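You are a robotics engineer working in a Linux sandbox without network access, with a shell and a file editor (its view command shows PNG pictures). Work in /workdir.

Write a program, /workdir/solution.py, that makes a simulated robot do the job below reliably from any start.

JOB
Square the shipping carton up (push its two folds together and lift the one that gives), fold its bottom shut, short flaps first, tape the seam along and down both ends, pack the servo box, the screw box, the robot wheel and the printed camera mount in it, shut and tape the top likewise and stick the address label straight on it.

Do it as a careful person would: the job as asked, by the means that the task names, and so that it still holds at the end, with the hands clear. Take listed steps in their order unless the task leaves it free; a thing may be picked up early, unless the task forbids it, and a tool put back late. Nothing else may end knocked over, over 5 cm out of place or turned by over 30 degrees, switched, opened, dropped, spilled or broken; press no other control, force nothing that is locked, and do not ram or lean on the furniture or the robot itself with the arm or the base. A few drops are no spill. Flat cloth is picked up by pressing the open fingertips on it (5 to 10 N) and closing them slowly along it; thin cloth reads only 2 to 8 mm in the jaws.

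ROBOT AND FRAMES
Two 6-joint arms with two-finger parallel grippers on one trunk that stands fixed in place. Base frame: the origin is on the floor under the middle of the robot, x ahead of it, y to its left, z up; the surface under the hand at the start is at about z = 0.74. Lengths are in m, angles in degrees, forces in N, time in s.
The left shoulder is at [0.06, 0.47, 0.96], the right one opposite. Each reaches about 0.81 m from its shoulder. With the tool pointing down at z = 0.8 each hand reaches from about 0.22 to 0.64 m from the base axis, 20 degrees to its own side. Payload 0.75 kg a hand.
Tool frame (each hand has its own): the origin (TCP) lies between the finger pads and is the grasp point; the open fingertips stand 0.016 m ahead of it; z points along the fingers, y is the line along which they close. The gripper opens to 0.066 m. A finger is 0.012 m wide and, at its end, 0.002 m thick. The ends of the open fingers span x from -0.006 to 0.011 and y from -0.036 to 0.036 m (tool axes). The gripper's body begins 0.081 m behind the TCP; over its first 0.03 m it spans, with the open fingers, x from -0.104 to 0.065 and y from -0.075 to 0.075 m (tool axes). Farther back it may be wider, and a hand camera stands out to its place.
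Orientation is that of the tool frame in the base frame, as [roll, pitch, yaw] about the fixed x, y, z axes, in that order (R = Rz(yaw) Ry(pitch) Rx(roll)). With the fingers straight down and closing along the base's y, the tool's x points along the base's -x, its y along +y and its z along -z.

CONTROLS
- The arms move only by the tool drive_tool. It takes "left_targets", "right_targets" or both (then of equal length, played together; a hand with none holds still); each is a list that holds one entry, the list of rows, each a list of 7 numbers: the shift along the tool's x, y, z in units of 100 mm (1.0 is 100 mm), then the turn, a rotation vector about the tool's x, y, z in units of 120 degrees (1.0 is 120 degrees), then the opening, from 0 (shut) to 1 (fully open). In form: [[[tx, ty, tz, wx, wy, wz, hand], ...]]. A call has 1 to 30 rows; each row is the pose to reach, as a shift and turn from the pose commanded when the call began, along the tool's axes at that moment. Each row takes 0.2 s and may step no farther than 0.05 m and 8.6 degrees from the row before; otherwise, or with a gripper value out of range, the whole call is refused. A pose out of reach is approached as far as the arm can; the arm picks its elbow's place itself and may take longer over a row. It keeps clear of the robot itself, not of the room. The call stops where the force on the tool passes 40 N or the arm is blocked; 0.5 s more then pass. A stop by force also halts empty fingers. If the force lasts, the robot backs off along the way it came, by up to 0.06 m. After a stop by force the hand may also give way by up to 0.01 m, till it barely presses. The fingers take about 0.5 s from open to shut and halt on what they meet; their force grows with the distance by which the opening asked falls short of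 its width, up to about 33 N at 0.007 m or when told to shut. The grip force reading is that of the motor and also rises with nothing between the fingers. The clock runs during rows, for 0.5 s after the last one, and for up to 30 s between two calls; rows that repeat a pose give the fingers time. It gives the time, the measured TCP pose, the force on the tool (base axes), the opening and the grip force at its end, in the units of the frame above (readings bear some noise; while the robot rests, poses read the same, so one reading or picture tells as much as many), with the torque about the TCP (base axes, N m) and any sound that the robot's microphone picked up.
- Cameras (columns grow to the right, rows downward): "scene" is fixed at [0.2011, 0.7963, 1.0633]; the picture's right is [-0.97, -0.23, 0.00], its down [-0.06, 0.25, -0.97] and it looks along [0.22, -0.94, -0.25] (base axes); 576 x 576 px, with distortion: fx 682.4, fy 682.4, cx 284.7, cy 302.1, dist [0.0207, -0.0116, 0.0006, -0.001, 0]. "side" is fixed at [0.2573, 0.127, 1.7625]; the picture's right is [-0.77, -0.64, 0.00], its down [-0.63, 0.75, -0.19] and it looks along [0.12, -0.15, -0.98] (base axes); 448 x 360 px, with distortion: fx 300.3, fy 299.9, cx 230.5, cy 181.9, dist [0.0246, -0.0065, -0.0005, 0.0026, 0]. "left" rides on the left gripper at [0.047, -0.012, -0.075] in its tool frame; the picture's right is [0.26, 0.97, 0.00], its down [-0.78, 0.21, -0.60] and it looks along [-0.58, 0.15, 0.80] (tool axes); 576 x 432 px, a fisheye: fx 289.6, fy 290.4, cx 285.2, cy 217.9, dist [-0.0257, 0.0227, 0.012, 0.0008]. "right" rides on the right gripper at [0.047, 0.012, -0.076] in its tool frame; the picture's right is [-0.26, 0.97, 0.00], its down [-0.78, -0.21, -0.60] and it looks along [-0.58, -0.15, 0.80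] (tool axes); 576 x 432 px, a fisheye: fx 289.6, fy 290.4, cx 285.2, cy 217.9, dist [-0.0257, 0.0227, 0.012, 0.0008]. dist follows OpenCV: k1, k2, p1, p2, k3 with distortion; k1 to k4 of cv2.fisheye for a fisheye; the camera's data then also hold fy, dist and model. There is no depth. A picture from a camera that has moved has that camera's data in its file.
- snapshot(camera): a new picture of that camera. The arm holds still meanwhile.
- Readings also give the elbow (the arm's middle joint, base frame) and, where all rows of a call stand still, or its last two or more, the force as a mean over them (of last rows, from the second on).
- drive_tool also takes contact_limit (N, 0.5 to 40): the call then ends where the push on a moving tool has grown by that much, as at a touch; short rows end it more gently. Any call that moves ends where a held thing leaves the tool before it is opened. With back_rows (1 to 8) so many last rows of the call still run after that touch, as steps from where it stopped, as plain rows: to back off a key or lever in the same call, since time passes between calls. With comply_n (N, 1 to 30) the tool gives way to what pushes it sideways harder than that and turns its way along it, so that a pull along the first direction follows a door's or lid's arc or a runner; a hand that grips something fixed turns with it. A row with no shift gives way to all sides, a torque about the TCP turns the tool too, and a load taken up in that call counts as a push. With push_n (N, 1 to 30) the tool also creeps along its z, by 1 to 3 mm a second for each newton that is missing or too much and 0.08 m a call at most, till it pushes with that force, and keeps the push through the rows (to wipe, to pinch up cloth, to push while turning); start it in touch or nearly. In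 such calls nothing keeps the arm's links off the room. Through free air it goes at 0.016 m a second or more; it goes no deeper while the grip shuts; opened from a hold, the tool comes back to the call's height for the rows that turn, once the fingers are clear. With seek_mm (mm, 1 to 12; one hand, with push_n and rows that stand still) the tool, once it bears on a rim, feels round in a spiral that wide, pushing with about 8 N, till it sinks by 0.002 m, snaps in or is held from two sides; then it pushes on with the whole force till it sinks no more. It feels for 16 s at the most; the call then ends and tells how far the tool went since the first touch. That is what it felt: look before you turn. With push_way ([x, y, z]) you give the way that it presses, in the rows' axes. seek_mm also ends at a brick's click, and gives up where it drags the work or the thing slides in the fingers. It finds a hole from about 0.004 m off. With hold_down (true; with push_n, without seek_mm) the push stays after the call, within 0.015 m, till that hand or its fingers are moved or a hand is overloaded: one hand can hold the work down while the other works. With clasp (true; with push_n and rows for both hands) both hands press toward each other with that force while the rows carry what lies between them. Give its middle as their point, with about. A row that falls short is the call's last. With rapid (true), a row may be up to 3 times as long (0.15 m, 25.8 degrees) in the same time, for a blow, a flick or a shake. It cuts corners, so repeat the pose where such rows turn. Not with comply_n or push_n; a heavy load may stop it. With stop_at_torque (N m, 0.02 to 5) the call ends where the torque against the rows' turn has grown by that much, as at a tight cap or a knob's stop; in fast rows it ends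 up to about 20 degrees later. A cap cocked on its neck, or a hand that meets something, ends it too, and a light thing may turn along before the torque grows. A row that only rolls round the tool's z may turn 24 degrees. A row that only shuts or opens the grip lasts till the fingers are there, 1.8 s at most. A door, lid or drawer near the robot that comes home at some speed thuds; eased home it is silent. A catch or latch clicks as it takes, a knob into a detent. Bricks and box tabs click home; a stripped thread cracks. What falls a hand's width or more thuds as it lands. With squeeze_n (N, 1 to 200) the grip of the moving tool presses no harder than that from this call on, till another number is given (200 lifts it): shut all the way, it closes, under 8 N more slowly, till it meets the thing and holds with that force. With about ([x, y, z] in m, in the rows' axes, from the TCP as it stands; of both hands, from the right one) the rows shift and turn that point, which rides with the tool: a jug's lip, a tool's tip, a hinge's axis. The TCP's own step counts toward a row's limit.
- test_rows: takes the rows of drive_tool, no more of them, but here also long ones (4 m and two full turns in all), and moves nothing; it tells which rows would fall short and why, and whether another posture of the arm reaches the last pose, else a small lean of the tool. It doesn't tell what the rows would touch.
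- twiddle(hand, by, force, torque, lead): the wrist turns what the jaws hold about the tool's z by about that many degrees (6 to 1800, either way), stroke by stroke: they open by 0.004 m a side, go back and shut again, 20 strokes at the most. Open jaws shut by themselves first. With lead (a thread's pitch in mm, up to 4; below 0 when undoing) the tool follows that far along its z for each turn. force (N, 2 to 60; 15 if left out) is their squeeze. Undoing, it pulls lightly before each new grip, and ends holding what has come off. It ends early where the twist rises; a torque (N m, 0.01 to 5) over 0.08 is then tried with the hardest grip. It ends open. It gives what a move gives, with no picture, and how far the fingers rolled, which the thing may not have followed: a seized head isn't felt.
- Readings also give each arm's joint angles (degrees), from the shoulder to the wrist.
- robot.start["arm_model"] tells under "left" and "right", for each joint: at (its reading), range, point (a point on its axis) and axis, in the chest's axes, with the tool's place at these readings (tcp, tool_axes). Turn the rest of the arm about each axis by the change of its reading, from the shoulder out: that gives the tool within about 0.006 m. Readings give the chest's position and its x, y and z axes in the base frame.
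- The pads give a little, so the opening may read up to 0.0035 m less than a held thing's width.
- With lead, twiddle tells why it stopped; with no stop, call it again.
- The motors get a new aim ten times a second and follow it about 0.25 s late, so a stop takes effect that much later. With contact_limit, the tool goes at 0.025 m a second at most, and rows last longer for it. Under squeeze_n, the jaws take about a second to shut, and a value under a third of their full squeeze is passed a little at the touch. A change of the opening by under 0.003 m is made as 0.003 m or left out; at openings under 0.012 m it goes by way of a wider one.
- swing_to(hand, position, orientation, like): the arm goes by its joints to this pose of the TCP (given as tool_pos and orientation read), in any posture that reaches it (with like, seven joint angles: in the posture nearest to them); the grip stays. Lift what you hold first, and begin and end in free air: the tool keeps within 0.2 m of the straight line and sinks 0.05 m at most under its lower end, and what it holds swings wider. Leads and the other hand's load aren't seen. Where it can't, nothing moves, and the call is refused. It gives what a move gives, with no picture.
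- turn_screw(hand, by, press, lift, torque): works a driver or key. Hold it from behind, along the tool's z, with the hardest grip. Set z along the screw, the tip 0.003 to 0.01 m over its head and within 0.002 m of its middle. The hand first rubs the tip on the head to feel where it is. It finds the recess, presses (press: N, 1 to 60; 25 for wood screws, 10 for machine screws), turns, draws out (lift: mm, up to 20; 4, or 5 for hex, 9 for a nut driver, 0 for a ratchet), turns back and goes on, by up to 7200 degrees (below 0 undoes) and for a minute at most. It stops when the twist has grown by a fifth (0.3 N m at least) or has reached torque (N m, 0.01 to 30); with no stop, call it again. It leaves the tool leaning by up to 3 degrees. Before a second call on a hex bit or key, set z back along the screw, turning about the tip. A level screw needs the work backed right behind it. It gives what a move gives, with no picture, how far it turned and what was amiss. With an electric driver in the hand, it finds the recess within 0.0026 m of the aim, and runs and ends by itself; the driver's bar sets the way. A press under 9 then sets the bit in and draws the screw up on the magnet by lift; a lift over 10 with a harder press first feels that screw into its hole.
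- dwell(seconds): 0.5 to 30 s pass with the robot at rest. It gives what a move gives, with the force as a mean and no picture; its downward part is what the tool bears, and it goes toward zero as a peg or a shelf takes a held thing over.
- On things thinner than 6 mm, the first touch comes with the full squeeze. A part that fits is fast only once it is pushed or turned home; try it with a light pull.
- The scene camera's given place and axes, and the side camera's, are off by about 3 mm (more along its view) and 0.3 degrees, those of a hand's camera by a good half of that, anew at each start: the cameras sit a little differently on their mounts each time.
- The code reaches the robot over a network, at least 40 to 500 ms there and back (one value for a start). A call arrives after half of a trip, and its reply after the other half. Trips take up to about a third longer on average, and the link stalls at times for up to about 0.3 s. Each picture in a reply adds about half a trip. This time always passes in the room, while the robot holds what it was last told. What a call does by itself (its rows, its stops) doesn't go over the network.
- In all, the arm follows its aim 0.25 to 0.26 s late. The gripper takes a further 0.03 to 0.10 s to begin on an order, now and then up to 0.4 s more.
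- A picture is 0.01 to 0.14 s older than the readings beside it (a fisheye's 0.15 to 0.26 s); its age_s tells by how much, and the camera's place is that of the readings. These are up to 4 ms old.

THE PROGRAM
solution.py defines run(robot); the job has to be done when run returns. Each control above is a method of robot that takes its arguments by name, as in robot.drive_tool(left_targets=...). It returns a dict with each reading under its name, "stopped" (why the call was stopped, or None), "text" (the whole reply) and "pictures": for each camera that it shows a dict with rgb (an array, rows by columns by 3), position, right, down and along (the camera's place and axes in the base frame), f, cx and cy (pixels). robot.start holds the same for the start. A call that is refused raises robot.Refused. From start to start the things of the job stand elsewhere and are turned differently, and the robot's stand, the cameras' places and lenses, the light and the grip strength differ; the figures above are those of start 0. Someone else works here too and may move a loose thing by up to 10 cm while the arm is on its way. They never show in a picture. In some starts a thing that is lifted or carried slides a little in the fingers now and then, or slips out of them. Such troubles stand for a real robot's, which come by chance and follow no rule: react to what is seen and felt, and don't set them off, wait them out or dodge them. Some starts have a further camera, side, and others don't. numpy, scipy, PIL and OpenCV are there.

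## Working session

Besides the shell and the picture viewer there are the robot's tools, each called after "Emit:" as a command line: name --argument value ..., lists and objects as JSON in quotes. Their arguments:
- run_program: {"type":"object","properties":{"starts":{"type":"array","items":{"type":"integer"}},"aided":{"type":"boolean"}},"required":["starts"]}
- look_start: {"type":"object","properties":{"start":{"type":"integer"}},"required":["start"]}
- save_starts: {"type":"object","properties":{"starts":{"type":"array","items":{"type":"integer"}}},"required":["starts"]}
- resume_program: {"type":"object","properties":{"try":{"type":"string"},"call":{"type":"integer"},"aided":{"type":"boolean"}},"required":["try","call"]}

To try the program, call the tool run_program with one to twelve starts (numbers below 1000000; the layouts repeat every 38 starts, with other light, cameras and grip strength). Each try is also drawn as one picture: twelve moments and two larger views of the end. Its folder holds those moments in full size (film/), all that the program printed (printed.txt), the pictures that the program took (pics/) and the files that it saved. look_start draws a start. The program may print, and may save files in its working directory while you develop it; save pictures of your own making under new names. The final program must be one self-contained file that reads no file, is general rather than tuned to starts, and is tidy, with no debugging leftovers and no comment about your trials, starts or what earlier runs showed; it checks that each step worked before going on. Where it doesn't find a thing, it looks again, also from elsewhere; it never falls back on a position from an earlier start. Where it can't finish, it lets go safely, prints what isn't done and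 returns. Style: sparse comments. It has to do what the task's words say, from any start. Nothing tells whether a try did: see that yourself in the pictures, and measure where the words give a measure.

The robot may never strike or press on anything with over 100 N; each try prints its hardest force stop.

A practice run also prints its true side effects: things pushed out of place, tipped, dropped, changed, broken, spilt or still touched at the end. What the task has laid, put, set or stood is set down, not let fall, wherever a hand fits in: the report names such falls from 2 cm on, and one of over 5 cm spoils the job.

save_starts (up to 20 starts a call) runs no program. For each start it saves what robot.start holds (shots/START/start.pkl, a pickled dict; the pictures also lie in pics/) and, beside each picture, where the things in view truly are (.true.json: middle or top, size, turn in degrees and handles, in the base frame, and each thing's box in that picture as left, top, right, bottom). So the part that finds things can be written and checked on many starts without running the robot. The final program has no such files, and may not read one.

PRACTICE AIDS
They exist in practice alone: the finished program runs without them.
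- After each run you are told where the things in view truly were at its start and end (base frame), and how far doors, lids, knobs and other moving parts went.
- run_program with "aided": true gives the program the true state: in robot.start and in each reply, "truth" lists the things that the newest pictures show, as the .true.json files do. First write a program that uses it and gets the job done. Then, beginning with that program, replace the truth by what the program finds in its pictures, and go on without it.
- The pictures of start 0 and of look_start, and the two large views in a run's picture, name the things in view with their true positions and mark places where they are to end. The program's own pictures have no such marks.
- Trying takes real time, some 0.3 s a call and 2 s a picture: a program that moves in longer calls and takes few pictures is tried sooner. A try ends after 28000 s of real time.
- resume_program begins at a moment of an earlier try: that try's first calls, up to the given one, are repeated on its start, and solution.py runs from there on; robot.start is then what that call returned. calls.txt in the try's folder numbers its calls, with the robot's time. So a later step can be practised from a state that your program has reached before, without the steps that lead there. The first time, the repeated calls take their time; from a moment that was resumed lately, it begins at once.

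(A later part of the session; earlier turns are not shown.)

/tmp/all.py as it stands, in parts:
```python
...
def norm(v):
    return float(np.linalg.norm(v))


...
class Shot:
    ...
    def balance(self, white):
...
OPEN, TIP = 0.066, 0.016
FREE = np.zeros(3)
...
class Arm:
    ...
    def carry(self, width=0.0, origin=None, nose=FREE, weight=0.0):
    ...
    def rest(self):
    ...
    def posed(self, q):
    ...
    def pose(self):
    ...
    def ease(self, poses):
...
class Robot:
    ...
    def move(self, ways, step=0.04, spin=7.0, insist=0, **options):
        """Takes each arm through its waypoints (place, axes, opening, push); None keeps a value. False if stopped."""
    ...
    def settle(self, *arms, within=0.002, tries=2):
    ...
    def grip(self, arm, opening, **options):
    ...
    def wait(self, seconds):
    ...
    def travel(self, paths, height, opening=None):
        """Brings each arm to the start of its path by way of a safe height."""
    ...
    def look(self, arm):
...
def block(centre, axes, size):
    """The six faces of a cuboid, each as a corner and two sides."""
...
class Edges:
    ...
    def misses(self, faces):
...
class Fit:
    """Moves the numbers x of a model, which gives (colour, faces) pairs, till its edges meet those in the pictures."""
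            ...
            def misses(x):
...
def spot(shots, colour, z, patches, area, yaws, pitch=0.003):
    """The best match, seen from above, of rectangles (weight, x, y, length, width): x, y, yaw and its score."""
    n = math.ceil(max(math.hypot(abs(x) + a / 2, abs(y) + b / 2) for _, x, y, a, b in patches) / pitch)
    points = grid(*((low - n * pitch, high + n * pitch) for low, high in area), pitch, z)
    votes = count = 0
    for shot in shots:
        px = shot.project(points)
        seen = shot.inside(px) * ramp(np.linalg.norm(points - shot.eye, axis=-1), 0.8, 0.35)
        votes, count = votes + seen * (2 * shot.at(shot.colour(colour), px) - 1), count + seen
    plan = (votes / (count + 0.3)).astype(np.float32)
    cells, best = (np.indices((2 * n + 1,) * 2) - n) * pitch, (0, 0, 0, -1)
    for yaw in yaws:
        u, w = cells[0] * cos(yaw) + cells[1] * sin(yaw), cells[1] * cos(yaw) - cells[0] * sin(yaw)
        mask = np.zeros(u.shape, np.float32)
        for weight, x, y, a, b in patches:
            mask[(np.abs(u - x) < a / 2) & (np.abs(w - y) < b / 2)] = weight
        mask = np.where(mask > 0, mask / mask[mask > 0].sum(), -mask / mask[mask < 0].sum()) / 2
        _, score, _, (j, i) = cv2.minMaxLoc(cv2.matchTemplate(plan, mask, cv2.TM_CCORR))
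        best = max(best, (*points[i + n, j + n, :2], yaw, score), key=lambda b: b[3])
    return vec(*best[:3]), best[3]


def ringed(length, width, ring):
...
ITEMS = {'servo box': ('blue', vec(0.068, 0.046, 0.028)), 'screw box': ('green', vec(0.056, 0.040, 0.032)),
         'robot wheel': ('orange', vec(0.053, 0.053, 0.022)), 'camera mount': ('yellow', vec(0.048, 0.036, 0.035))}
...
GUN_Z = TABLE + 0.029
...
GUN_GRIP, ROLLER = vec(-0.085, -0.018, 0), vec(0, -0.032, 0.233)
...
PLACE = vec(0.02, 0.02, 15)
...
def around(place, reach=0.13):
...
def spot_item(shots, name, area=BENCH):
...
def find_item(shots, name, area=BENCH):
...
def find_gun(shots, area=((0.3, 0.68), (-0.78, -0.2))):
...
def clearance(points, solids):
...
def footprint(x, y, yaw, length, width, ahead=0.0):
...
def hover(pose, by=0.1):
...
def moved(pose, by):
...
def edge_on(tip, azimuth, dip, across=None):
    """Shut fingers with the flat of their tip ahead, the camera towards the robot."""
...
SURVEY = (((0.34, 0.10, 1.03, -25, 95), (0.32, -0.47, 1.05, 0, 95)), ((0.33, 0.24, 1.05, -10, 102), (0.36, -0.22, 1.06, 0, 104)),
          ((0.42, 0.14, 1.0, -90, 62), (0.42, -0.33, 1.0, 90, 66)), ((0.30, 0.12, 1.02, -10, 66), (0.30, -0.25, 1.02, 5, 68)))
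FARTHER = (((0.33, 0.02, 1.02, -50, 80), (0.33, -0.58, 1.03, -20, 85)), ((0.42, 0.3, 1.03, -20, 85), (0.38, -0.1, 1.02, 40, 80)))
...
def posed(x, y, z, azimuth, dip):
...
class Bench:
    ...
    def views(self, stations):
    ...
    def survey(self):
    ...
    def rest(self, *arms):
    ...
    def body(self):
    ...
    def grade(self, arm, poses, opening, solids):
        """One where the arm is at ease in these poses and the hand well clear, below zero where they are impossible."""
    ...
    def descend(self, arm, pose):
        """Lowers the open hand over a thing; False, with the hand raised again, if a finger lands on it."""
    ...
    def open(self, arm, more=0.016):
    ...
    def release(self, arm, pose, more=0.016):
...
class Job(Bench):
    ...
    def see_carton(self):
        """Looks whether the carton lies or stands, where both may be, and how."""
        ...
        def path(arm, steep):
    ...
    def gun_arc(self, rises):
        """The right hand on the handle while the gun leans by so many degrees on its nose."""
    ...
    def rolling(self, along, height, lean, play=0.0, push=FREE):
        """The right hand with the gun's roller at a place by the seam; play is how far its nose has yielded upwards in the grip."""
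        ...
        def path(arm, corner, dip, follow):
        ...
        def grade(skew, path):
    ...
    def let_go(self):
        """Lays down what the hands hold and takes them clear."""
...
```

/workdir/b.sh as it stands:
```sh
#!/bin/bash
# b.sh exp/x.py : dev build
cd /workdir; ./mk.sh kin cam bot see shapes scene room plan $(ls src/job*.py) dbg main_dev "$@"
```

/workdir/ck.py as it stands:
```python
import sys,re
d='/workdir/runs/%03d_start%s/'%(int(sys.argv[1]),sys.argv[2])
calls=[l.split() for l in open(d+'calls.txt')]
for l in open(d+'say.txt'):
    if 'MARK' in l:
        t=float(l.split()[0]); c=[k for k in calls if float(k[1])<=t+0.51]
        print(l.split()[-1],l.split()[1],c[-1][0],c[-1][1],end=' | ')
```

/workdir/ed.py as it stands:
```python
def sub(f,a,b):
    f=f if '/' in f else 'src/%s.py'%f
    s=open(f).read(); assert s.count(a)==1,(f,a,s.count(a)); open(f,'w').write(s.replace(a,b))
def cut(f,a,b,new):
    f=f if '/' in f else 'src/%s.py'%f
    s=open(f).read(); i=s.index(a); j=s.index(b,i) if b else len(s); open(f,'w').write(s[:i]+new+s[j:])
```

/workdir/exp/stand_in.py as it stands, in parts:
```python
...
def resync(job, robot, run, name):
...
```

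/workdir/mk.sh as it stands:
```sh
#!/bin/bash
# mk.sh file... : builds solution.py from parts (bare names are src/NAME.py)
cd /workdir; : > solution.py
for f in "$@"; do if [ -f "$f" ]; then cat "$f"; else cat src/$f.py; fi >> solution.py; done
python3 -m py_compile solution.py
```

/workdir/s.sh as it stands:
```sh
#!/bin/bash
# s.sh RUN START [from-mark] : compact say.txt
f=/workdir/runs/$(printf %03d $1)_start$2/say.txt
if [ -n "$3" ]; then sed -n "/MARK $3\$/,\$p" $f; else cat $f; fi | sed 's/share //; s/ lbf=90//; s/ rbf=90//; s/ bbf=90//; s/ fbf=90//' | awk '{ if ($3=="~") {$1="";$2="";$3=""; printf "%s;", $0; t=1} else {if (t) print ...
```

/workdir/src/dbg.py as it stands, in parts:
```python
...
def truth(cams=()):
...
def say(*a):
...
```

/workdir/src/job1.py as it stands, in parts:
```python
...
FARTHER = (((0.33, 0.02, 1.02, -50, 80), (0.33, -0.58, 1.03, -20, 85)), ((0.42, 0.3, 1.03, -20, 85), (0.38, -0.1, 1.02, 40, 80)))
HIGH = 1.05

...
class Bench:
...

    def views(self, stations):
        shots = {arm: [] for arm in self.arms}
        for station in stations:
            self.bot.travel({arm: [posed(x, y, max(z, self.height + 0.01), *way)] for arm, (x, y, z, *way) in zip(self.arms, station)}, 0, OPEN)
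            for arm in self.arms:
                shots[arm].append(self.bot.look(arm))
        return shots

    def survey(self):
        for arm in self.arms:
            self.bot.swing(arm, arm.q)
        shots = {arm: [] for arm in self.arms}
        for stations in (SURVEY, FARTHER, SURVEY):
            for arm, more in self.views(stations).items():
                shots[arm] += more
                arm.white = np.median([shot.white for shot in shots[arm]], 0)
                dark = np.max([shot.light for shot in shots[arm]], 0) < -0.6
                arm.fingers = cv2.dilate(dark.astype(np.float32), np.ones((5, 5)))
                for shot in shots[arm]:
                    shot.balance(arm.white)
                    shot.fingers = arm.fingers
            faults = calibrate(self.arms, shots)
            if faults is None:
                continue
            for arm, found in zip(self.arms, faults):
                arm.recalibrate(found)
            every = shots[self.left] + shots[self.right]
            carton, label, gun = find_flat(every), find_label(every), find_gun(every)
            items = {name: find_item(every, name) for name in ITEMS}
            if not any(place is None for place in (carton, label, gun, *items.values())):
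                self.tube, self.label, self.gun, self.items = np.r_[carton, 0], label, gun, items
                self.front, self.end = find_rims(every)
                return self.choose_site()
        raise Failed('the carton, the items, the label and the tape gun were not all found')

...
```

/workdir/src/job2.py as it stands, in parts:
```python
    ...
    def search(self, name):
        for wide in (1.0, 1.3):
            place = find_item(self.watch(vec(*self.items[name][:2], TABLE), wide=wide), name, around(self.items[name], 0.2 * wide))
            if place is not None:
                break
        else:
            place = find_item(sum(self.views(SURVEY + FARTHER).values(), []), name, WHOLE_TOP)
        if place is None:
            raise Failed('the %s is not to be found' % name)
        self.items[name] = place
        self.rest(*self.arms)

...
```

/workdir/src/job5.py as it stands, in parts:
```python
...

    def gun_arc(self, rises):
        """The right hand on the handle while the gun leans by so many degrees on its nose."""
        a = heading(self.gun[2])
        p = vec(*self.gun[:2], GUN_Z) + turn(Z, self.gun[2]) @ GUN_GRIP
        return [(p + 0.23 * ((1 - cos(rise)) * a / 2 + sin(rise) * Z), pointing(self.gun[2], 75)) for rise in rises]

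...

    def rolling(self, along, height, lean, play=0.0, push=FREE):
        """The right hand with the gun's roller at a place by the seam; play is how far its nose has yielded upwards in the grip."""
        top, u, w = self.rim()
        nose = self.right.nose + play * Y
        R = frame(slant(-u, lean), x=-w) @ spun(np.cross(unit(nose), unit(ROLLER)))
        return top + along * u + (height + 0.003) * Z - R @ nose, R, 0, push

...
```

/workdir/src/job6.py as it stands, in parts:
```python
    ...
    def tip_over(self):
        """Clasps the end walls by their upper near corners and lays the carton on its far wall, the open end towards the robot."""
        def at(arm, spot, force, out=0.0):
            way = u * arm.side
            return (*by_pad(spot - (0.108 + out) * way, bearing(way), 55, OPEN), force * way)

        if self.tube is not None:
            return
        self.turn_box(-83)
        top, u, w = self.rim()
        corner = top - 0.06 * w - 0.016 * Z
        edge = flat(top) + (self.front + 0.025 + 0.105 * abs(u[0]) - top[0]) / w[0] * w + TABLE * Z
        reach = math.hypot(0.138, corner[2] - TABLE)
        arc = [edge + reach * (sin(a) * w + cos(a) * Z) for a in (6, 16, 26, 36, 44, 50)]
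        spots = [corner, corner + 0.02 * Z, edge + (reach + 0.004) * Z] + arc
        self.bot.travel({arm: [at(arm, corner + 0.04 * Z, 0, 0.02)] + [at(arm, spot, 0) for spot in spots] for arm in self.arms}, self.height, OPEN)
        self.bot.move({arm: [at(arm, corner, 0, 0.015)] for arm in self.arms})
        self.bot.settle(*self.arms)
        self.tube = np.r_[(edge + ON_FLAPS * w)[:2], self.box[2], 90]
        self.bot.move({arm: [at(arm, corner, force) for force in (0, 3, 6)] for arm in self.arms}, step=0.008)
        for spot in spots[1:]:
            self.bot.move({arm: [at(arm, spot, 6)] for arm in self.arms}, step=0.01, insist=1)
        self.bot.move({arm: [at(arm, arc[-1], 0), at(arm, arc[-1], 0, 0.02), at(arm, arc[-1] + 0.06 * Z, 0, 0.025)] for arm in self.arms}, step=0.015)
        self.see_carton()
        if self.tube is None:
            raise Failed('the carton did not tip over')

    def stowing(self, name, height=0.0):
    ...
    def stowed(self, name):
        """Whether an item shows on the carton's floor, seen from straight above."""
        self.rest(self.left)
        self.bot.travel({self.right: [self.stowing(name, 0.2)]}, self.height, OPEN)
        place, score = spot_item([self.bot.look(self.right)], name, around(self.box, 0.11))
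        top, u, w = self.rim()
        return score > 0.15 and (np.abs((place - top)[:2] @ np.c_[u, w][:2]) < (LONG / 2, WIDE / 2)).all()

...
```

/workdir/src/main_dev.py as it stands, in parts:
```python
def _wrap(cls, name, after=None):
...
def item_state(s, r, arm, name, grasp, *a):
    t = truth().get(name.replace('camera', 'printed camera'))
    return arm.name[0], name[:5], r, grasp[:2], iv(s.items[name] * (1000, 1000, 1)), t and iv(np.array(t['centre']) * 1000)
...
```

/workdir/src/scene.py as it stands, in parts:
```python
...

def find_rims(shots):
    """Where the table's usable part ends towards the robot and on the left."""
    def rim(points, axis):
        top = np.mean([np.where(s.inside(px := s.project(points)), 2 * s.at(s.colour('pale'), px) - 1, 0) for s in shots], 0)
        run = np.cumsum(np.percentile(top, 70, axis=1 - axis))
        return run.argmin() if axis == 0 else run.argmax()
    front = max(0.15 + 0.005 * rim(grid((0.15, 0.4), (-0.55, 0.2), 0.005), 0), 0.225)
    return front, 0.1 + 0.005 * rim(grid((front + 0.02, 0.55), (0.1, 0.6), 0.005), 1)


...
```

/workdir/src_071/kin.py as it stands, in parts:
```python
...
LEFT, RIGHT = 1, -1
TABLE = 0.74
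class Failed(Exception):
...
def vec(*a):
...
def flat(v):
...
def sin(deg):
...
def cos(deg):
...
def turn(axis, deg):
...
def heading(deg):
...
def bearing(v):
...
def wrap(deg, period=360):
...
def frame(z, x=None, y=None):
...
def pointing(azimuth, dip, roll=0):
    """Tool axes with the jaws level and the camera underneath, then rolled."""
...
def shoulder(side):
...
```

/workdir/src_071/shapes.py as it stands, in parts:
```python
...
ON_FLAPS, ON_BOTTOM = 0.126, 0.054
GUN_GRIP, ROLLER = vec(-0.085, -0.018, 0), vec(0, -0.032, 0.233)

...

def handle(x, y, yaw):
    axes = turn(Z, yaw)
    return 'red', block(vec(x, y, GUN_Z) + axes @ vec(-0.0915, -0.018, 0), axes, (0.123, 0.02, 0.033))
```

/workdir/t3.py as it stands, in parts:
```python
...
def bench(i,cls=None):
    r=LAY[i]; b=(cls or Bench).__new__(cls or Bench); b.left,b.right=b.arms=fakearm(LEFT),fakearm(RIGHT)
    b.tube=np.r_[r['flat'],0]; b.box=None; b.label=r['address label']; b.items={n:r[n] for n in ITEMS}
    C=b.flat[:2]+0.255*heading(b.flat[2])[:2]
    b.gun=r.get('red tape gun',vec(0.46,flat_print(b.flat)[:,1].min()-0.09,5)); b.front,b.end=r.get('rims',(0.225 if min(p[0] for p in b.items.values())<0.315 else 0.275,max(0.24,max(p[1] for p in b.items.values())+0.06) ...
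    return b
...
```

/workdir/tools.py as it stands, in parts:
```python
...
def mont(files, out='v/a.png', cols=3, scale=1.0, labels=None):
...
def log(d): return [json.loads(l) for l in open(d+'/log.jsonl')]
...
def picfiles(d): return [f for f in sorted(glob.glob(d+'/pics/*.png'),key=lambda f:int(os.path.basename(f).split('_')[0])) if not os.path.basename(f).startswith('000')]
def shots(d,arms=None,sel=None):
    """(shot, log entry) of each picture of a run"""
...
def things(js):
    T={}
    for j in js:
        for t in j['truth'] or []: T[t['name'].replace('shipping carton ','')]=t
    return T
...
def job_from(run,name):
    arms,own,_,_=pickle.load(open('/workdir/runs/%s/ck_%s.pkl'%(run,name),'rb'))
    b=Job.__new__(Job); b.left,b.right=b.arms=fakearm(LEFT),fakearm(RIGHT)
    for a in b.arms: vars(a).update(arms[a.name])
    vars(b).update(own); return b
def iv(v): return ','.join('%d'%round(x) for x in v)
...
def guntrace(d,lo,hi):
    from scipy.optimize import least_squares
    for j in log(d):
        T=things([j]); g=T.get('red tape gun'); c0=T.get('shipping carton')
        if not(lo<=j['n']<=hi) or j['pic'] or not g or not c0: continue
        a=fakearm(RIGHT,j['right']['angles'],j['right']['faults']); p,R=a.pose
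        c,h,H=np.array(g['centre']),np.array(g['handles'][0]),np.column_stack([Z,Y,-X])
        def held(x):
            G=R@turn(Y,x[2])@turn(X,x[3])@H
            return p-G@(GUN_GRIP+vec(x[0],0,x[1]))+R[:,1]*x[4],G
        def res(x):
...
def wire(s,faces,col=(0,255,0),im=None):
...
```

View /workdir/v/a.png

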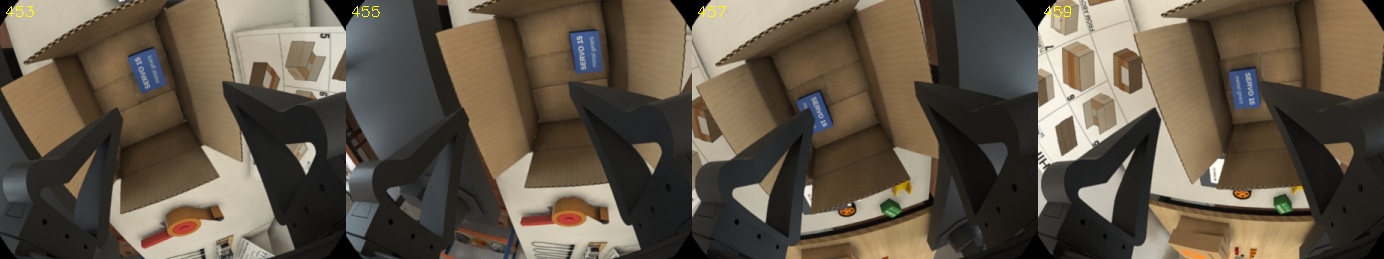

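```bash
cd /workdir && python3 - <<'E'
from ed import *
sub('see',"plan = (votes / (count + 0.3)).astype(np.float32)","plan = np.where(count > 0.02, votes / (count + 0.3), -0.7).astype(np.float32)")
E
cat >> tools.py <<'E'
def seen(d,lo,hi,ck='survey'):
    """shots with calls lo..hi as the program had them, with final faults and finger masks"""
    b=job_from(d.split('/')[-1],ck); out=[]
    for s,j in shots(d,{a.name:a for a in b.arms},sel=[k for k,j in enumerate(x for x in log(d) if x['pic']) if lo<=j['n']<=hi]):
        if s.arm is not None:
            s.balance(s.arm.white); s.fingers=s.arm.fingers if j[s.arm.name]['gap']>0.06 else None; out.append((s,j))
    return out
E
sed -i "s/    vars(b).update(own); return b/    vars(b).update({k:v for k,v in own.items() if k not in ('body',)}); return b/" tools.py
cat > t21.py <<'E'
from tools import *
for d in sum((runs(int(k)) for k in sys.argv[1:]),[]):
    S=seen(d,0,14); T=things([j for s,j in S]); ss=[s for s,j in S]; out=[]
    for n in ITEMS:
        p=find_item(ss,n); t=T[n.replace('camera','printed camera')]
        out.append('%.2f/%s'%(spot_item(ss,n)[1],'-' if p is None else '%.0f'%(1000*norm(p[:2]-t['centre'][:2]))))
    for f,n in ((find_flat,'shipping carton'),(find_label,'address label'),(find_gun,'red tape gun')):
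        p=f(ss); out.append('-' if p is None else '%.0f'%(1000*norm(p[:2]-T[n]['centre'][:2])) if n in T else '?')
    print(d.split('start')[-1],*out,end=' | ')
E
python3 t21.py 70 71; python3 - <<'E'
import sys; sys.path.insert(0,'/workdir')
from tools import *
d='/workdir/runs/073_start56'; b=job_from('073_start56','packed')
for s,j in seen(d,453,459,'packed'): print([round(spot_item([s],k,around(b.box,0.11))[1],2) for k in ITEMS])
E
```

```text
0 0.71/1 0.58/2 0.71/1 0.63/1 2 1 5 | 1 0.70/2 0.61/3 0.68/4 0.60/2 3 5 2 | 2 0.66/4 0.63/3 0.74/4 0.55/4 3 2 4 | 3 0.69/6 0.64/5 0.65/6 0.63/6 6 5 3 | 4 0.69/6 0.63/9 0.71/8 0.70/9 7 9 10 | 6 0.70/2 0.60/2 0.71/2 0.60/4 3 3 3 | 7 0.69/3 0.62/1 0.74/4 0.50/3 3 3 1 | 37 0.67/11 0.60/11 0.57/10 0.65/13 8 12 10 | 38 0.72/1 0.59/1 0.67/3 0.58/1 1 1 2 | 40 0.68/5 0.63/4 0.75/4 0.58/4 4 2 5 | 41 0.69/5 0.65/5 0.64/4 0.60/4 5 5 2 | 45 0.69/2 0.64/1 0.75/4 0.47/3 2 3 3 | 46 0.64/6 0.59/4 0.76/6 0.53/4 7 6 10 | 54 0.67/0 0.63/2 0.74/3 0.61/2 1 1 ? | 56 0.71/4 0.63/2 0.66/5 0.59/2 5 6 3 | 60 0.66/5 0.66/6 0.70/6 0.57/4 4 6 7 | 68 0.66/3 0.64/3 0.72/2 0.59/3 4 3 12 | 75 0.68/11 0.60/11 0.62/12 0.64/13 8 12 9 | [0.62, 0.02, 0.02, 0.02]
[0.61, 0.02, 0.02, 0.02]
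[0.43, 0.02, 0.02, 0.02]
[0.59, 0.02, 0.02, 0.02]
```

```bash
cd /workdir && python3 ck.py 71 41; python3 - <<'E'
from tools import *
for j in log('runs/071_start41'):
    if 333<=j['n']<=337: print(j['n'],j['t'],j['pic'],bool(j['stopped']))
print([t for j in log('runs/071_start41') if j['n']==336 for t in j['truth'] if 'gun' in t['name']])
E
sed -n 333,339p runs/071_start41/calls.txt | cut -c1-120
cat > exp/r3.py <<'E'


def run(robot):
    job = Job(robot)
    resync(job, robot, '071_start41', 'folded')
    job.right.carry()
    job.let_go()
    for station in (((0.3, 0.36, 1.05, -25, 85), (0.36, -0.45, 1.03, 0, 90)), ((0.3, 0.36, 1.05, -25, 85), (0.42, -0.3, 1.02, -90, 60)),
                    ((0.3, 0.36, 1.05, -25, 85), (0.4, -0.64, 1.0, 70, 62))):
        job.bot.travel({job.right: [posed(*station[1])]}, 1.05, OPEN)
        job.bot.look(job.right)
    print(truth()['red tape gun'], job.gun)
E
./b.sh exp/stand_in.py exp/r3.py
```

```text
survey #14 14 18.3 | square #87 87 129.3 | stood #98 98 149.4 | folded #162 162 269.1 | sealed #347 347 499.7 | tipped #376 376 543.4 | upright #390 390 565.1 | 333 476.7 [] False
334 479.2 [] False
335 479.2 ['scene'] False
336 482.4 [] True
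337 487.0 [] True
[{'name': 'red tape gun', 'centre': [0.388, -0.476, 0.789], 'size': [0.307, 0.125, 0.058], 'yaw': -31.0, 'tilt': 90, 'foot_top_z': [0.676, 0.903], 'handles': [[0.307, -0.429, 0.772]]}]
333 476.7 s drive_tool
334 479.2 s drive_tool
335 479.3 s snapshot
336 482.4 s drive_tool
337 487.0 s drive_tool
338 488.0 s drive_tool
339 489.2 s drive_tool
```

Emit:
resume_program --try "071_start41" --call 336 --aided true

```text
start 41: the program ran to its end; ended at 512 s after 17 calls; force stops 0; side effects: none; picture: runs/074_start41/film.png
truly, at the start (base frame, m): shipping carton middle [0.457, -0.099, 0.742], turned -109.0 degrees; servo box middle [0.302, 0.055, 0.754], turned -160.0 degrees; shipping carton inside top [0.415, -0.084, 0.818], turned -109.0 degrees; screw box middle [0.322, 0.291, 0.756], turned -98.0 degrees; robot wheel middle [0.372, 0.178, 0.751], turned -68.0 degrees; printed camera mount middle [0.438, 0.083, 0.757], turned 93.0 degrees; address label middle [0.497, 0.291, 0.815], turned -86.0 degrees; label feeder middle [0.522, 0.292, 0.777], turned -86.0 degrees; shipping carton front bottom flap middle [0.373, -0.069, 0.742], turned to 0.0 degrees (shut 90.0, open 0.0); shipping carton left bottom flap middle [0.387, -0.042, 0.748], turned to 0.0 degrees (shut 90.0, open 0.0); shipping carton back bottom flap middle [0.324, -0.211, 0.751], turned to 0.0 degrees (shut 90.0, open 0.0); shipping carton right bottom flap middle [0.318, -0.24, 0.744], turned to -0.0 degrees (shut 90.0, open 0.0); shipping carton left wall middle [0.467, -0.07, 0.748], turned to 2.0 degrees (shut 90.0, open 0.0); shipping carton back wall middle [0.408, -0.24, 0.751], turned to 178.0 degrees (shut 90.0, open 0.0); shipping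 carton right wall middle [0.398, -0.269, 0.744], turned to 2.0 degrees (shut 90.0, open 0.0); shipping carton left top flap middle [0.547, -0.098, 0.748], turned to 0.0 degrees (shut 90.0, open 0.0)
truly, at the end (base frame, m): shipping carton middle [0.435, -0.145, 0.866], turned 86.0 degrees; servo box middle [0.278, 0.163, 0.754], turned -180.0 degrees; shipping carton inside top [0.358, -0.139, 0.911], turned 86.0 degrees; screw box middle [0.322, 0.291, 0.756], turned -98.0 degrees; robot wheel middle [0.372, 0.178, 0.751], turned -68.0 degrees; printed camera mount middle [0.399, 0.278, 0.757], turned 90.0 degrees; address label middle [0.497, 0.291, 0.815], turned -86.0 degrees; red tape gun middle [0.388, -0.476, 0.789], turned -31.0 degrees; motor plug middle [0.504, -0.805, 0.746], turned -90.0 degrees; label feeder middle [0.522, 0.292, 0.777], turned -86.0 degrees; shipping carton left wall middle [0.35, -0.249, 0.866], turned to 92.3 degrees (shut 90.0, open 0.0); shipping carton left bottom flap middle [0.351, -0.211, 0.912], turned to 91.5 degrees (shut 90.0, open 0.0)
truly, parts that move: shipping carton front bottom flap turns from 90 (shut) to 0 (open) degrees: 0 at the start, 0 to 90.4 on the way, 90.4 at the end; shipping carton left bottom flap turns from 90 (shut) to 0 (open) degrees: 0 at the start, 0 to 153.1 on the way, 91.5 at the end; shipping carton back bottom flap turns from 90 (shut) to 0 (open) degrees: 0 at the start, -7.8 to 90.4 on the way, 90.3 at the end; shipping carton right bottom flap turns from 90 (shut) to 0 (open) degrees: -0 at the start, -0 to 153.6 on the way, 92 at the end; shipping carton left wall turns from 90 (shut) to 0 (open) degrees: 2 at the start, 2 to 135 on the way, 92.3 at the end; shipping carton back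 wall turns from 90 (shut) to 0 (open) degrees: 178 at the start, 45 to 178 on the way, 87.7 at the end; shipping carton right wall turns from 90 (shut) to 0 (open) degrees: 2 at the start, 2 to 135 on the way, 92.3 at the end; shipping carton left top flap turns from 90 (shut) to 0 (open) degrees: 0 at the start, 0 to 0 on the way, -0 at the end
{'name': 'red tape gun', 'centre': [0.388, -0.476, 0.789], 'size': [0.307, 0.125, 0.058], 'yaw': -31.0, 'tilt': 90, 'foot_top_z': [0.676, 0.903], 'handles': [[0.307, -0.429, 0.772]]} [ 0.4557 -0.4369 -4.108 ]
```

```bash
cd /workdir && python3 - <<'E'
from tools import *
F=picfiles('runs/074_start41')[-3:]
mont(F+[picfiles('runs/071_start41')[1]],'v/a.png',2,1.0)
E
```

```text
(no output)
```

View /workdir/v/a.png

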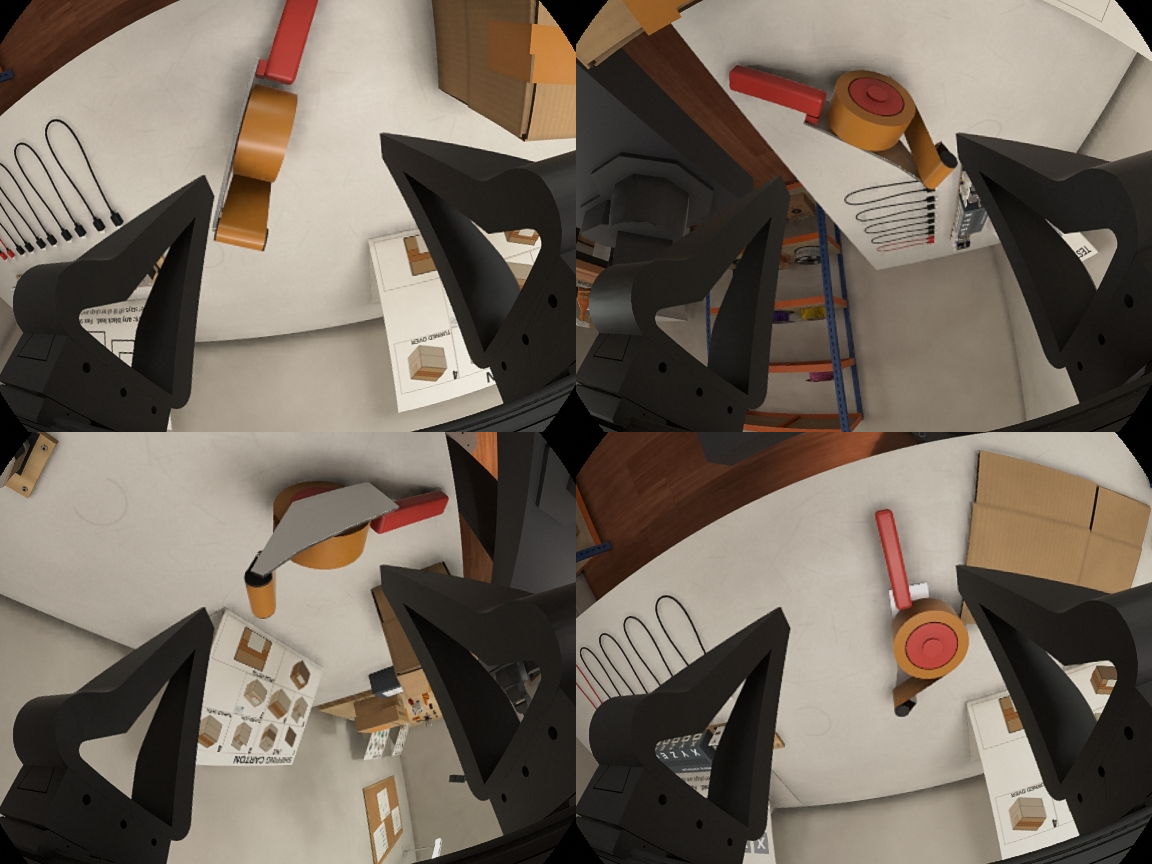

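```bash
cd /workdir && cat > /tmp/e.py <<'E'
from ed import *
cut('shapes',"def handle(",None,'''def gun_frame(x, y, yaw, roll=0):
    """The gun's middle and axes when it rests on a side or, rolled by a quarter turn, on an edge."""
    pitch, height = {-90: (21, 0.049), 90: (6.5, 0.046)}.get(roll, (0, 0.029))
    return vec(x, y, TABLE + height), turn(Z, yaw) @ turn(Y, -pitch) @ turn(X, roll)


def handle(*place):
    centre, axes = gun_frame(*place)
    return 'red', block(centre + axes @ HANDLE, axes, (0.123, 0.02, 0.033))


def reel(*place):
    centre, axes = gun_frame(*place)
    return 'tape', np.concatenate([block(centre + axes @ REEL, axes @ turn(Z, k), (0.103, 0.028, 0.048)) for k in range(0, 180, 30)])
''')
sub('shapes',"GUN_GRIP, ROLLER = vec(-0.085, -0.018, 0), vec(0, -0.032, 0.233)","HANDLE, REEL, GUN_GRIP = vec(-0.0915, -0.018, 0), vec(0.036, 0.01, 0), vec(-0.085, -0.018, 0)\nROLLER = vec(0, -0.032, 0.233)")
sub('scene',"def find_rims(",'''def find_fallen(shots):
    """The gun's place and roll, however it has come to rest."""
    (x, y, way), _ = spot(shots, 'red', GUN_Z + 0.01, ringed(0.11, 0.024, 0.02), ((0.15, 0.72), (-0.85, 0.2)), range(0, 180, 6), 0.004)
    found = []
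    for yaw, roll in itertools.product((way, way - 180), (0, 180, -90, 90)):
        guess = np.r_[(x, y) - (gun_frame(0, 0, yaw, roll)[1] @ HANDLE)[:2], yaw]
        fit = Fit(shots, lambda x: [handle(*x, roll), reel(*x, roll)], guess, PLACE, (14, 9, 6, 4, 3))
        found.append((fit.share, np.r_[fit.x, roll]))
    share, place = max(found, key=lambda k: k[0])
    return place if share > 0.4 else None


def find_rims(''')
cut('job5',"    def gun_arc(","    def rolling(",'''    def gun_arc(self, place, rises):
        """The right hand on the handle while the gun leans by so many degrees on its nose."""
        centre, axes = gun_frame(*place)
        spots = [centre + axes @ GUN_GRIP + 0.23 * ((1 - cos(rise)) * axes[:, 0] / 2 + sin(rise) * Z) for rise in rises]
        arcs = ([(p, pointing(place[2], dip) @ turn(Z, 180 * (axes[2, 2] < 0))) for p in spots] for dip in (75, 90, 105))
        return max(arcs, key=lambda arc: min(self.right.ease(arc), 3))

    def lift_gun(self, place):
        """Lifts the gun by the end of its handle and lets it swing into line with the hand; False if the grip misses."""
        arm = self.right
        pose, *arc = self.gun_arc(place, (0, 15, 30, 45, 60, 75))
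        self.bot.move({arm: [(*hover(pose, 0.05), 0.05)]})
        self.bot.settle(arm)
        if not self.descend(arm, pose):
            return False
        self.bot.grip(arm, 0, squeeze_n=200)
        if not 0.012 < arm.gap < 0.028:
            self.release(arm, pose, OPEN)
            return False
        self.astray = True
        arm.carry(arm.gap)
        hanging = arc[-1][0] + 0.04 * Z, frame(-Z, y=pose[1][:, 1])
        self.bot.move({arm: [(*point, None, 2 * Z) for point in arc] + [moved(arc[-1], 0.04 * Z), hanging]}, step=0.025, insist=1)
        for squeeze in (20, 12, 8, 200):
            self.bot.grip(arm, 0, squeeze_n=squeeze)
        arm.carry(arm.gap, pose, ROLLER, 3.0)
        self.bot.move({arm: [(None, None, None, FREE)]})
        return True

    def take_gun(self):
        arm = self.right
        for _ in range(4):
            (pose,) = self.gun_arc(self.gun, [0])
            self.bot.travel({arm: [moved(hover(pose, 0.16), 0.04 * heading(self.gun[2])), pose]}, self.height, OPEN)
            before, found = self.gun, find_gun([self.bot.look(arm)], around(self.gun, 0.14))
            if found is None:
                found = find_gun(sum(self.views(FARTHER[:1] + SURVEY[:1]).values(), []))
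            self.gun = before if found is None else found
            if found is not None and norm((found - before) * (1, 1, 0.002)) < 0.04 and self.lift_gun(found):
                return
        raise Failed('the tape gun could not be taken')

    def lay_gun(self):
        arm = self.right
        arc = self.gun_arc(self.gun, (80, 68, 56, 44, 32, 20, 10, 4, 0))
        self.bot.travel({arm: [moved(arc[0], 0.03 * Z)] + arc}, 1.06)
        arm.carry(arm.width)
        self.bot.move({arm: arc}, step=0.02, insist=1)
        self.release(arm, arc[-1], 0.03)
        self.astray = False

    def topple(self, place):
        """Pushes the gun from its edge onto a side, where there is room onto its plate."""
        arm, (centre, axes), plans = self.right, gun_frame(*place), []
        spot = flat(centre + axes @ REEL) + (TABLE + 0.085) * Z
        azimuth = bearing(spot - shoulder(RIGHT))
        for side, dip in itertools.product((-1, 1), (85, 70, 55)):
            way = side * axes[:, 2]
            path = [edge_on(spot + k * way + up * Z, azimuth, dip, azimuth + 90) for k, up in ((-0.065, 0.06), (-0.065, 0), (0.03, 0), (0.03, 0.08))]
            room = clearance(footprint(*(centre + 0.08 * way)[:2], place[2], 0.3, 0.1), [self.body()])
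            plans.append((min(self.grade(arm, path, 0, [self.body()]), room / 0.01, 0.6) - 0.1 * side, path))
        path = max(plans, key=lambda plan: plan[0])[1]
        self.bot.travel({arm: path}, self.height, 0)
        self.bot.move({arm: path[1:]}, step=0.012)

    def retrieve_gun(self):
        """Finds the gun where it fell and lays it back where it was taken."""
        for _ in range(5):
            place = find_fallen(self.views(FARTHER[:1] + SURVEY)[self.right])
            if place is None:
                break
            place[2] = self.gun[2] + wrap(place[2] - self.gun[2])
            if place[3] % 180:
                self.topple(place)
            elif place[3] == 0 and norm((place[:3] - self.gun) * (1, 1, 0.002)) < 0.035:
                self.gun, self.astray = place[:3], False
                return
            else:
                arc = self.gun_arc(place, (0, 45, 75))
                self.bot.travel({self.right: [hover(arc[0])] + arc}, self.height, OPEN)
                if self.lift_gun(place):
                    return self.lay_gun()
        raise Failed('the tape gun could not be picked up again')

''')
sub('job7',"""        self.see_carton()
""","""        self.see_carton()
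        if self.astray:
            self.retrieve_gun()
""")
E
python3 /tmp/e.py; grep -n "def frame" -A8 src/kin.py; grep -n "def pointing" -A4 src/kin.py; python3 - <<'E'
import sys; sys.path.insert(0,'/workdir')
from tools import *
import time
def tryit(shots):
    (x, y, way), sc = spot(shots, 'red', GUN_Z + 0.01, ringed(0.11, 0.024, 0.02), ((0.15, 0.72), (-0.85, 0.2)), range(0, 180, 6), 0.004)
    out=[]
    for yaw, roll in itertools.product((way, way - 180), (0, 180, -90, 90)):
        guess = np.r_[(x, y) - (gun_frame(0, 0, yaw, roll)[1] @ HANDLE)[:2], yaw]
        fit = Fit(shots, lambda x: [handle(*x, roll), reel(*x, roll)], guess, PLACE, (14, 9, 6, 4, 3))
        out.append((round(fit.share,2),roll,iv(fit.x*(1000,1000,1))))
    print(round(sc,2),*['%.2f %d %s;'%k for k in sorted(out)[::-1][:3]])
import shutil; shutil.copy('/workdir/runs/071_start41/ck_survey.pkl','/workdir/runs/074_start41/')
t=time.time(); tryit([s for s,j in seen('/workdir/runs/074_start41',0,999)]); print(time.time()-t)
for d in runs(71)[:6]: tryit([s for s,j in seen(d,0,14) if s.arm.side==RIGHT])
E
```

```text
77:def frame(z, x=None, y=None):
78-    z = unit(z)
79-    if x is not None:
80-        x = unit(x - z * (z @ x))
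81-        return np.column_stack([x, np.cross(z, x), z])
82-    y = unit(y - z * (z @ y))
83-    return np.column_stack([np.cross(y, z), y, z])
84-
85-
86:def pointing(azimuth, dip, roll=0):
87-    """Tool axes with the jaws level and the camera underneath, then rolled."""
88-    return frame(slant(heading(azimuth), dip), y=heading(azimuth + 90)) @ turn(Z, roll)
89-
90-
0.49 0.52 -90 386,-477,-31; 0.38 90 388,-478,-31; 0.38 90 231,-387,151;
0.9271833896636963
0.56 0.75 0 445,-453,11; 0.37 180 453,-486,12; 0.32 90 445,-462,21;
0.58 0.84 0 506,-538,17; 0.41 -90 501,-533,35; 0.34 90 511,-554,27;
0.52 0.74 0 453,-437,-4; 0.38 180 453,-473,-4; 0.37 0 271,-460,176;
0.61 0.67 0 415,-477,9; 0.33 0 242,-543,-170; 0.32 180 236,-507,-170;
0.41 0.77 180 481,-658,48; 0.54 -90 470,-650,50; 0.38 90 470,-647,57;
0.61 0.86 0 568,-530,0; 0.40 180 569,-564,1; 0.33 90 573,-534,13;
```

```bash
cd /workdir && W=400 ./s.sh 71 68 folded | grep -v "^[0-9]* #[0-9]* fit" | sed '/MARK sealed/q' | cut -c1-420
```

```text
323 #182 MARK folded
330 #186 hold_shut (273,-123,866 -94) bbf=86 fbf=86 lw=87
349 #199 take_gun (272,-123,866 -94) bbf=89 fbf=89 lw=87
 rip -13,1,12 phi 36/-1; rip 1,2,12 phi 36/0; rip 18,7,11 phi 37/0; rip 39,5,11 phi 37/0; rip 58,6,12 phi 36/0; rip 77,6,11 phi 31/0; rip 91,5,11 phi 22/0; rip 126,1,-37 phi 10/0; snap 130,2,-41 phi 55/0;
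385 #237 tape (273,-123,866 -93) lw=87
395 #243 lay_gun (273,-123,866 -93) lw=87
404 #249 least_tape -0.00
404 #249 least_tape 0.49
472 #292 hold_shut (426,-144,866 86) ftf=2
492 #306 take_gun (426,-144,866 86)
 rip -29,-1,12 phi 35/-1; rip -15,-3,12 phi 35/-1; rip 4,0,10 phi 37/-0; rip 26,0,11 phi 37/-0; rip 43,-1,11 phi 35/-0; rip 63,-1,10 phi 30/-0; rip 78,-3,10 phi 22/-0; rip 91,0,10 phi 13/-0; snap, rip 119,-2,-42 phi 10/0; snap 123,-4,-44 phi 56/-1;
531 #347 tape (426,-144,866 86) lw=88
542 #353 lay_gun (426,-144,866 86) lw=88
550 #359 least_tape 0.52
550 #359 least_tape 0.01
556 #363 hold_shut (427,-146,866 86) ftf=2
576 #376 take_gun (427,-146,866 86)
 rip -22,-1,10 phi 36/-0; rip -7,1,11 phi 36/0; rip 12,3,10 phi 37/0; rip 31,1,10 phi 37/0; rip 49,2,11 phi 35/0; rip 70,3,11 phi 31/0; rip 83,3,11 phi 22/0; rip 94,3,10 phi 13/0; rip 120,1,-38 phi 10/0; snap 122,1,-42 phi 55/-0;
613 #415 tape (427,-147,866 86) lw=88
624 #421 lay_gun (427,-147,866 86) lw=88
633 #427 least_tape 0.51
633 #427 least_tape 0.49
633 #427 MARK sealed
```

```bash
cd /workdir && python3 - <<'E'
from tools import *
d='runs/071_start46'
S=[(s,j) for s,j in seen(d,0,14) if s.arm.side==RIGHT]; print(things([j for s,j in S])['red tape gun'], job_from('071_start46','survey').gun)
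ims=[]
for s,j in S[:3]:
    im=wire(s,handle(0.481,-0.658,48,180)[1]); im=wire(s,reel(0.481,-0.658,48,180)[1][::6],(255,0,0),im); ims.append(im)
mont(ims,'v/a.png',3,0.8)
E
```

```text
{'name': 'red tape gun', 'centre': [0.494, -0.66, 0.769], 'size': [0.307, 0.125, 0.058], 'yaw': 29.0, 'tilt': 0, 'foot_top_z': [0.74, 0.798], 'handles': [[0.42, -0.721, 0.769]]} [ 0.4855 -0.6542 29.5137]
```

View /workdir/v/a.png

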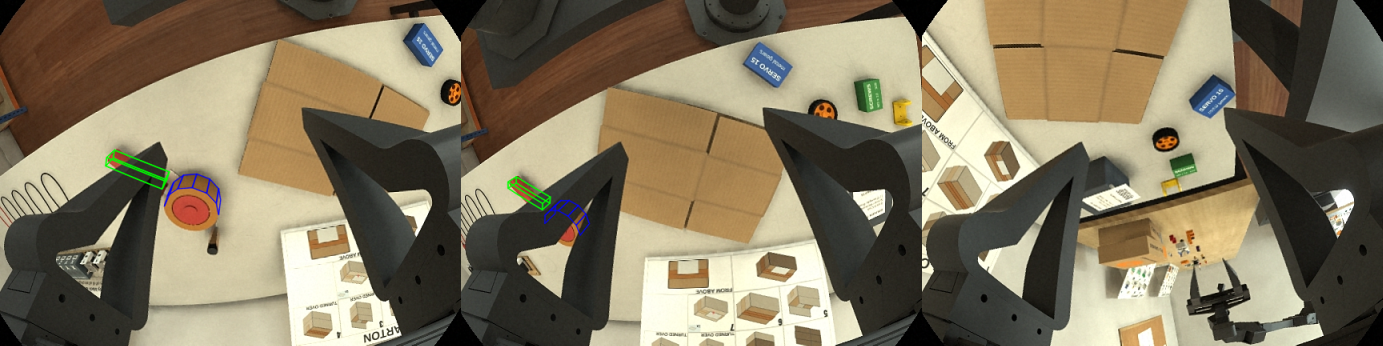

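```bash
cd /workdir && python3 - <<'E'
from ed import *
sub('job1',"HIGH = 1.05","""OVER_GUN = ((0.36, -0.22, 1.06, 0, 104), (0.42, -0.32, 1.02, -90, 62), (0.32, -0.44, 1.05, 0, 92), (0.36, -0.6, 1.04, -15, 88),
            (0.4, -0.66, 1.0, 70, 62))
HIGH = 1.05""")
cut('job1',"    def views(self","    def survey(",'''    def views(self, stations, arms=None):
        shots = []
        for station in stations:
            paths = {arm: [posed(x, y, max(z, self.height + 0.01), *way)] for arm, (x, y, z, *way) in zip(arms or self.arms, station)}
            self.bot.travel(paths, 0, OPEN)
            shots += [self.bot.look(arm) for arm in paths]
        return shots

''')
sub('job1',"""        shots = {arm: [] for arm in self.arms}
        for stations in (SURVEY, FARTHER, SURVEY):
            for arm, more in self.views(stations).items():
                shots[arm] += more
""","""        every = []
        for stations in (SURVEY, FARTHER, SURVEY):
            every += self.views(stations)
            shots = {arm: [shot for shot in every if shot.arm is arm] for arm in self.arms}
            for arm in self.arms:
""")
sub('job1',"""            every = shots[self.left] + shots[self.right]
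""","")
sub('job2',"sum(self.views(SURVEY + FARTHER).values(), [])","self.views(SURVEY + FARTHER)")
sub('job7',"sum(self.views(SURVEY + FARTHER).values(), [])","self.views(SURVEY + FARTHER)")
sub('job5',"sum(self.views(FARTHER[:1] + SURVEY[:1]).values(), [])","self.views(zip(OVER_GUN), [arm])")
sub('job5',"self.views(FARTHER[:1] + SURVEY)[self.right]","self.views(zip(OVER_GUN), [self.right])")
sub('job5',"""        for _ in range(5):
            place = find_fallen""","""        self.rest(self.left)
        for _ in range(5):
            place = find_fallen""")
open('src/main_dev.py','a').write('''def gun_truth():
    g = truth().get('red tape gun')
    return g and '%s %.0f tilt %s' % (iv(np.array(g['centre']) * 1000), g['yaw'], g.get('tilt'))
_fallen = find_fallen
def find_fallen(shots):
    r = _fallen(shots); say('fallen', r if r is None else iv(r * (1000, 1000, 1, 1)), 'true', gun_truth()); return r
for _n in ('topple', 'retrieve_gun'):
    _wrap(Job, _n, lambda s, r, *a: (gun_truth(),))
''')
open('exp/r3.py','w').write('''

def run(robot):
    job = Job(robot)
    resync(job, robot, '071_start41', 'folded')
    job.right.carry(); job.astray = True
    job.let_go()
    job.retrieve_gun()
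    arm = job.right
    for x, y, yaw, tilt in ((0.46, -0.5, 0, turn(X, 18)), (0.46, -0.5, 0, turn(X, -18)), (0.42, -0.52, 0, turn(Y, -25)), (0.45, -0.5, 70, turn(Y, 12))):
        try:
            job.take_gun()
            R = tilt @ pointing(yaw, 90)
            job.bot.travel({arm: [(vec(x, y, TABLE + 0.05) - R @ ROLLER, R)]}, 1.06)
            arm.carry(); job.bot.grip(arm, OPEN); job.bot.wait(1)
            job.let_go()
            job.retrieve_gun()
        except Failed as e:
            say('FAILED', e); job.let_go()
    job.let_go()
''')
E
./b.sh exp/stand_in.py exp/r3.py
```

```text
(no output)
```

Emit:
resume_program --try "071_start41" --call 336 --aided true

```text
start 41: the program ran to its end; ended at 1106 s after 322 calls; force stops 0; side effects: tape gun is still touched; picture: runs/075_start41/film.png
truly, at the start (base frame, m): shipping carton middle [0.457, -0.099, 0.742], turned -109.0 degrees; servo box middle [0.302, 0.055, 0.754], turned -160.0 degrees; shipping carton inside top [0.415, -0.084, 0.818], turned -109.0 degrees; screw box middle [0.322, 0.291, 0.756], turned -98.0 degrees; robot wheel middle [0.372, 0.178, 0.751], turned -68.0 degrees; printed camera mount middle [0.438, 0.083, 0.757], turned 93.0 degrees; address label middle [0.497, 0.291, 0.815], turned -86.0 degrees; label feeder middle [0.522, 0.292, 0.777], turned -86.0 degrees; shipping carton front bottom flap middle [0.373, -0.069, 0.742], turned to 0.0 degrees (shut 90.0, open 0.0); shipping carton left bottom flap middle [0.387, -0.042, 0.748], turned to 0.0 degrees (shut 90.0, open 0.0); shipping carton back bottom flap middle [0.324, -0.211, 0.751], turned to 0.0 degrees (shut 90.0, open 0.0); shipping carton right bottom flap middle [0.318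, -0.24, 0.744], turned to -0.0 degrees (shut 90.0, open 0.0); shipping carton left wall middle [0.467, -0.07, 0.748], turned to 2.0 degrees (shut 90.0, open 0.0); shipping carton back wall middle [0.408, -0.24, 0.751], turned to 178.0 degrees (shut 90.0, open 0.0); shipping carton right wall middle [0.398, -0.269, 0.744], turned to 2.0 degrees (shut 90.0, open 0.0); shipping carton left top flap middle [0.547, -0.098, 0.748], turned to 0.0 degrees (shut 90.0, open 0.0)
truly, at the end (base frame, m): shipping carton middle [0.435, -0.145, 0.866], turned 86.0 degrees; servo box middle [0.278, 0.163, 0.754], turned -180.0 degrees; shipping carton inside top [0.358, -0.139, 0.911], turned 86.0 degrees; screw box middle [0.322, 0.291, 0.756], turned -98.0 degrees; robot wheel middle [0.372, 0.178, 0.751], turned -68.0 degrees; printed camera mount middle [0.399, 0.278, 0.757], turned 90.0 degrees; address label middle [0.497, 0.291, 0.815], turned -86.0 degrees; shipping carton left bottom flap middle [0.351, -0.211, 0.912], turned to 91.5 degrees (shut 90.0, open 0.0); shipping carton left wall middle [0.35, -0.249, 0.866], turned to 92.3 degrees (shut 90.0, open 0.0); shipping carton back bottom flap middle [0.319, -0.143, 0.917], turned to 90.3 degrees (shut 90.0, open 0.0); shipping carton front bottom flap middle [0.397, -0.142, 0.917], turned to 90.4 degrees (shut 90.0, open 0.0); red tape gun middle [0.214, -0.399, 0.787], turned -94.0 degrees; shipping carton back wall middle [0.281, -0.14, 0.866], turned to 87.7 degrees (shut 90.0, open 0.0); shipping carton left top flap middle [0.35, -0.249, 0.782], turned to -0.0 degrees (shut 90.0, open 0.0); shipping carton right bottom flap middle [0.365, -0.074, 0.912], turned to 92.0 degrees (shut 90.0, open 0.0); shipping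 carton back top flap middle [0.281, -0.14, 0.778], turned to -0.5 degrees (shut 90.0, open 0.0)
truly, parts that move: shipping carton front bottom flap turns from 90 (shut) to 0 (open) degrees: 0 at the start, 0 to 90.4 on the way, 90.4 at the end; shipping carton left bottom flap turns from 90 (shut) to 0 (open) degrees: 0 at the start, 0 to 91.5 on the way, 91.5 at the end; shipping carton back bottom flap turns from 90 (shut) to 0 (open) degrees: 0 at the start, 0 to 90.3 on the way, 90.3 at the end; shipping carton right bottom flap turns from 90 (shut) to 0 (open) degrees: -0 at the start, -0 to 92 on the way, 92 at the end; shipping carton left wall turns from 90 (shut) to 0 (open) degrees: 2 at the start, 2 to 92.3 on the way, 92.3 at the end; shipping carton back wall turns from 90 (shut) to 0 (open) degrees: 178 at the start, 87.7 to 178 on the way, 87.7 at the end; shipping carton right wall turns from 90 (shut) to 0 (open) degrees: 2 at the start, 2 to 92.3 on the way, 92.3 at the end; shipping carton left top flap turns from 90 (shut) to 0 (open) degrees: 0 at the start, 0 to 0 on the way, -0 at the end
```

```bash
cd /workdir && W=130 ./s.sh 75 41 | sed 's/(43[0-9],-14[0-9],866.*//'
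```

```text
513 #182 fallen 488,-508,-73,-90 true 492,-508,789 -74 tilt 90
528 #185 topple 377,-535,769 -83 tilt 0
547 #195 fallen 373,-535,-84,0 true 377,-535,769 -83 tilt 0
584 #213 lay_gun 
584 #213 retrieve_gun 459,-437,769 -4 tilt 0
601 #225 take_gun 
633 #246 fallen 426,-425,-65,-90 true 428,-426,789 -66 tilt 90
647 #249 topple 383,-441,789 -83 tilt 90
666 #259 fallen 379,-440,-82,-90 true 383,-441,789 -83 tilt 90
680 #262 topple 332,-443,789 -99 tilt 90
699 #272 fallen 327,-441,-99,-90 true 332,-443,789 -99 tilt 90
714 #275 topple 281,-431,789 -113 tilt 90
733 #285 fallen 277,-430,-113,-90 true 281,-431,789 -113 tilt 90
748 #288 topple 224,-397,789 -101 tilt 80
767 #298 fallen 217,-395,-101,-90 true 224,-397,789 -101 tilt 80
777 #300 FAILED the right hand cannot reach [ 0.18 -0.43 0.84]
881 #356 FAILED the tape gun could not be taken
983 #412 FAILED the tape gun could not be taken
1084 #468 FAILED the tape gun could not be taken
```

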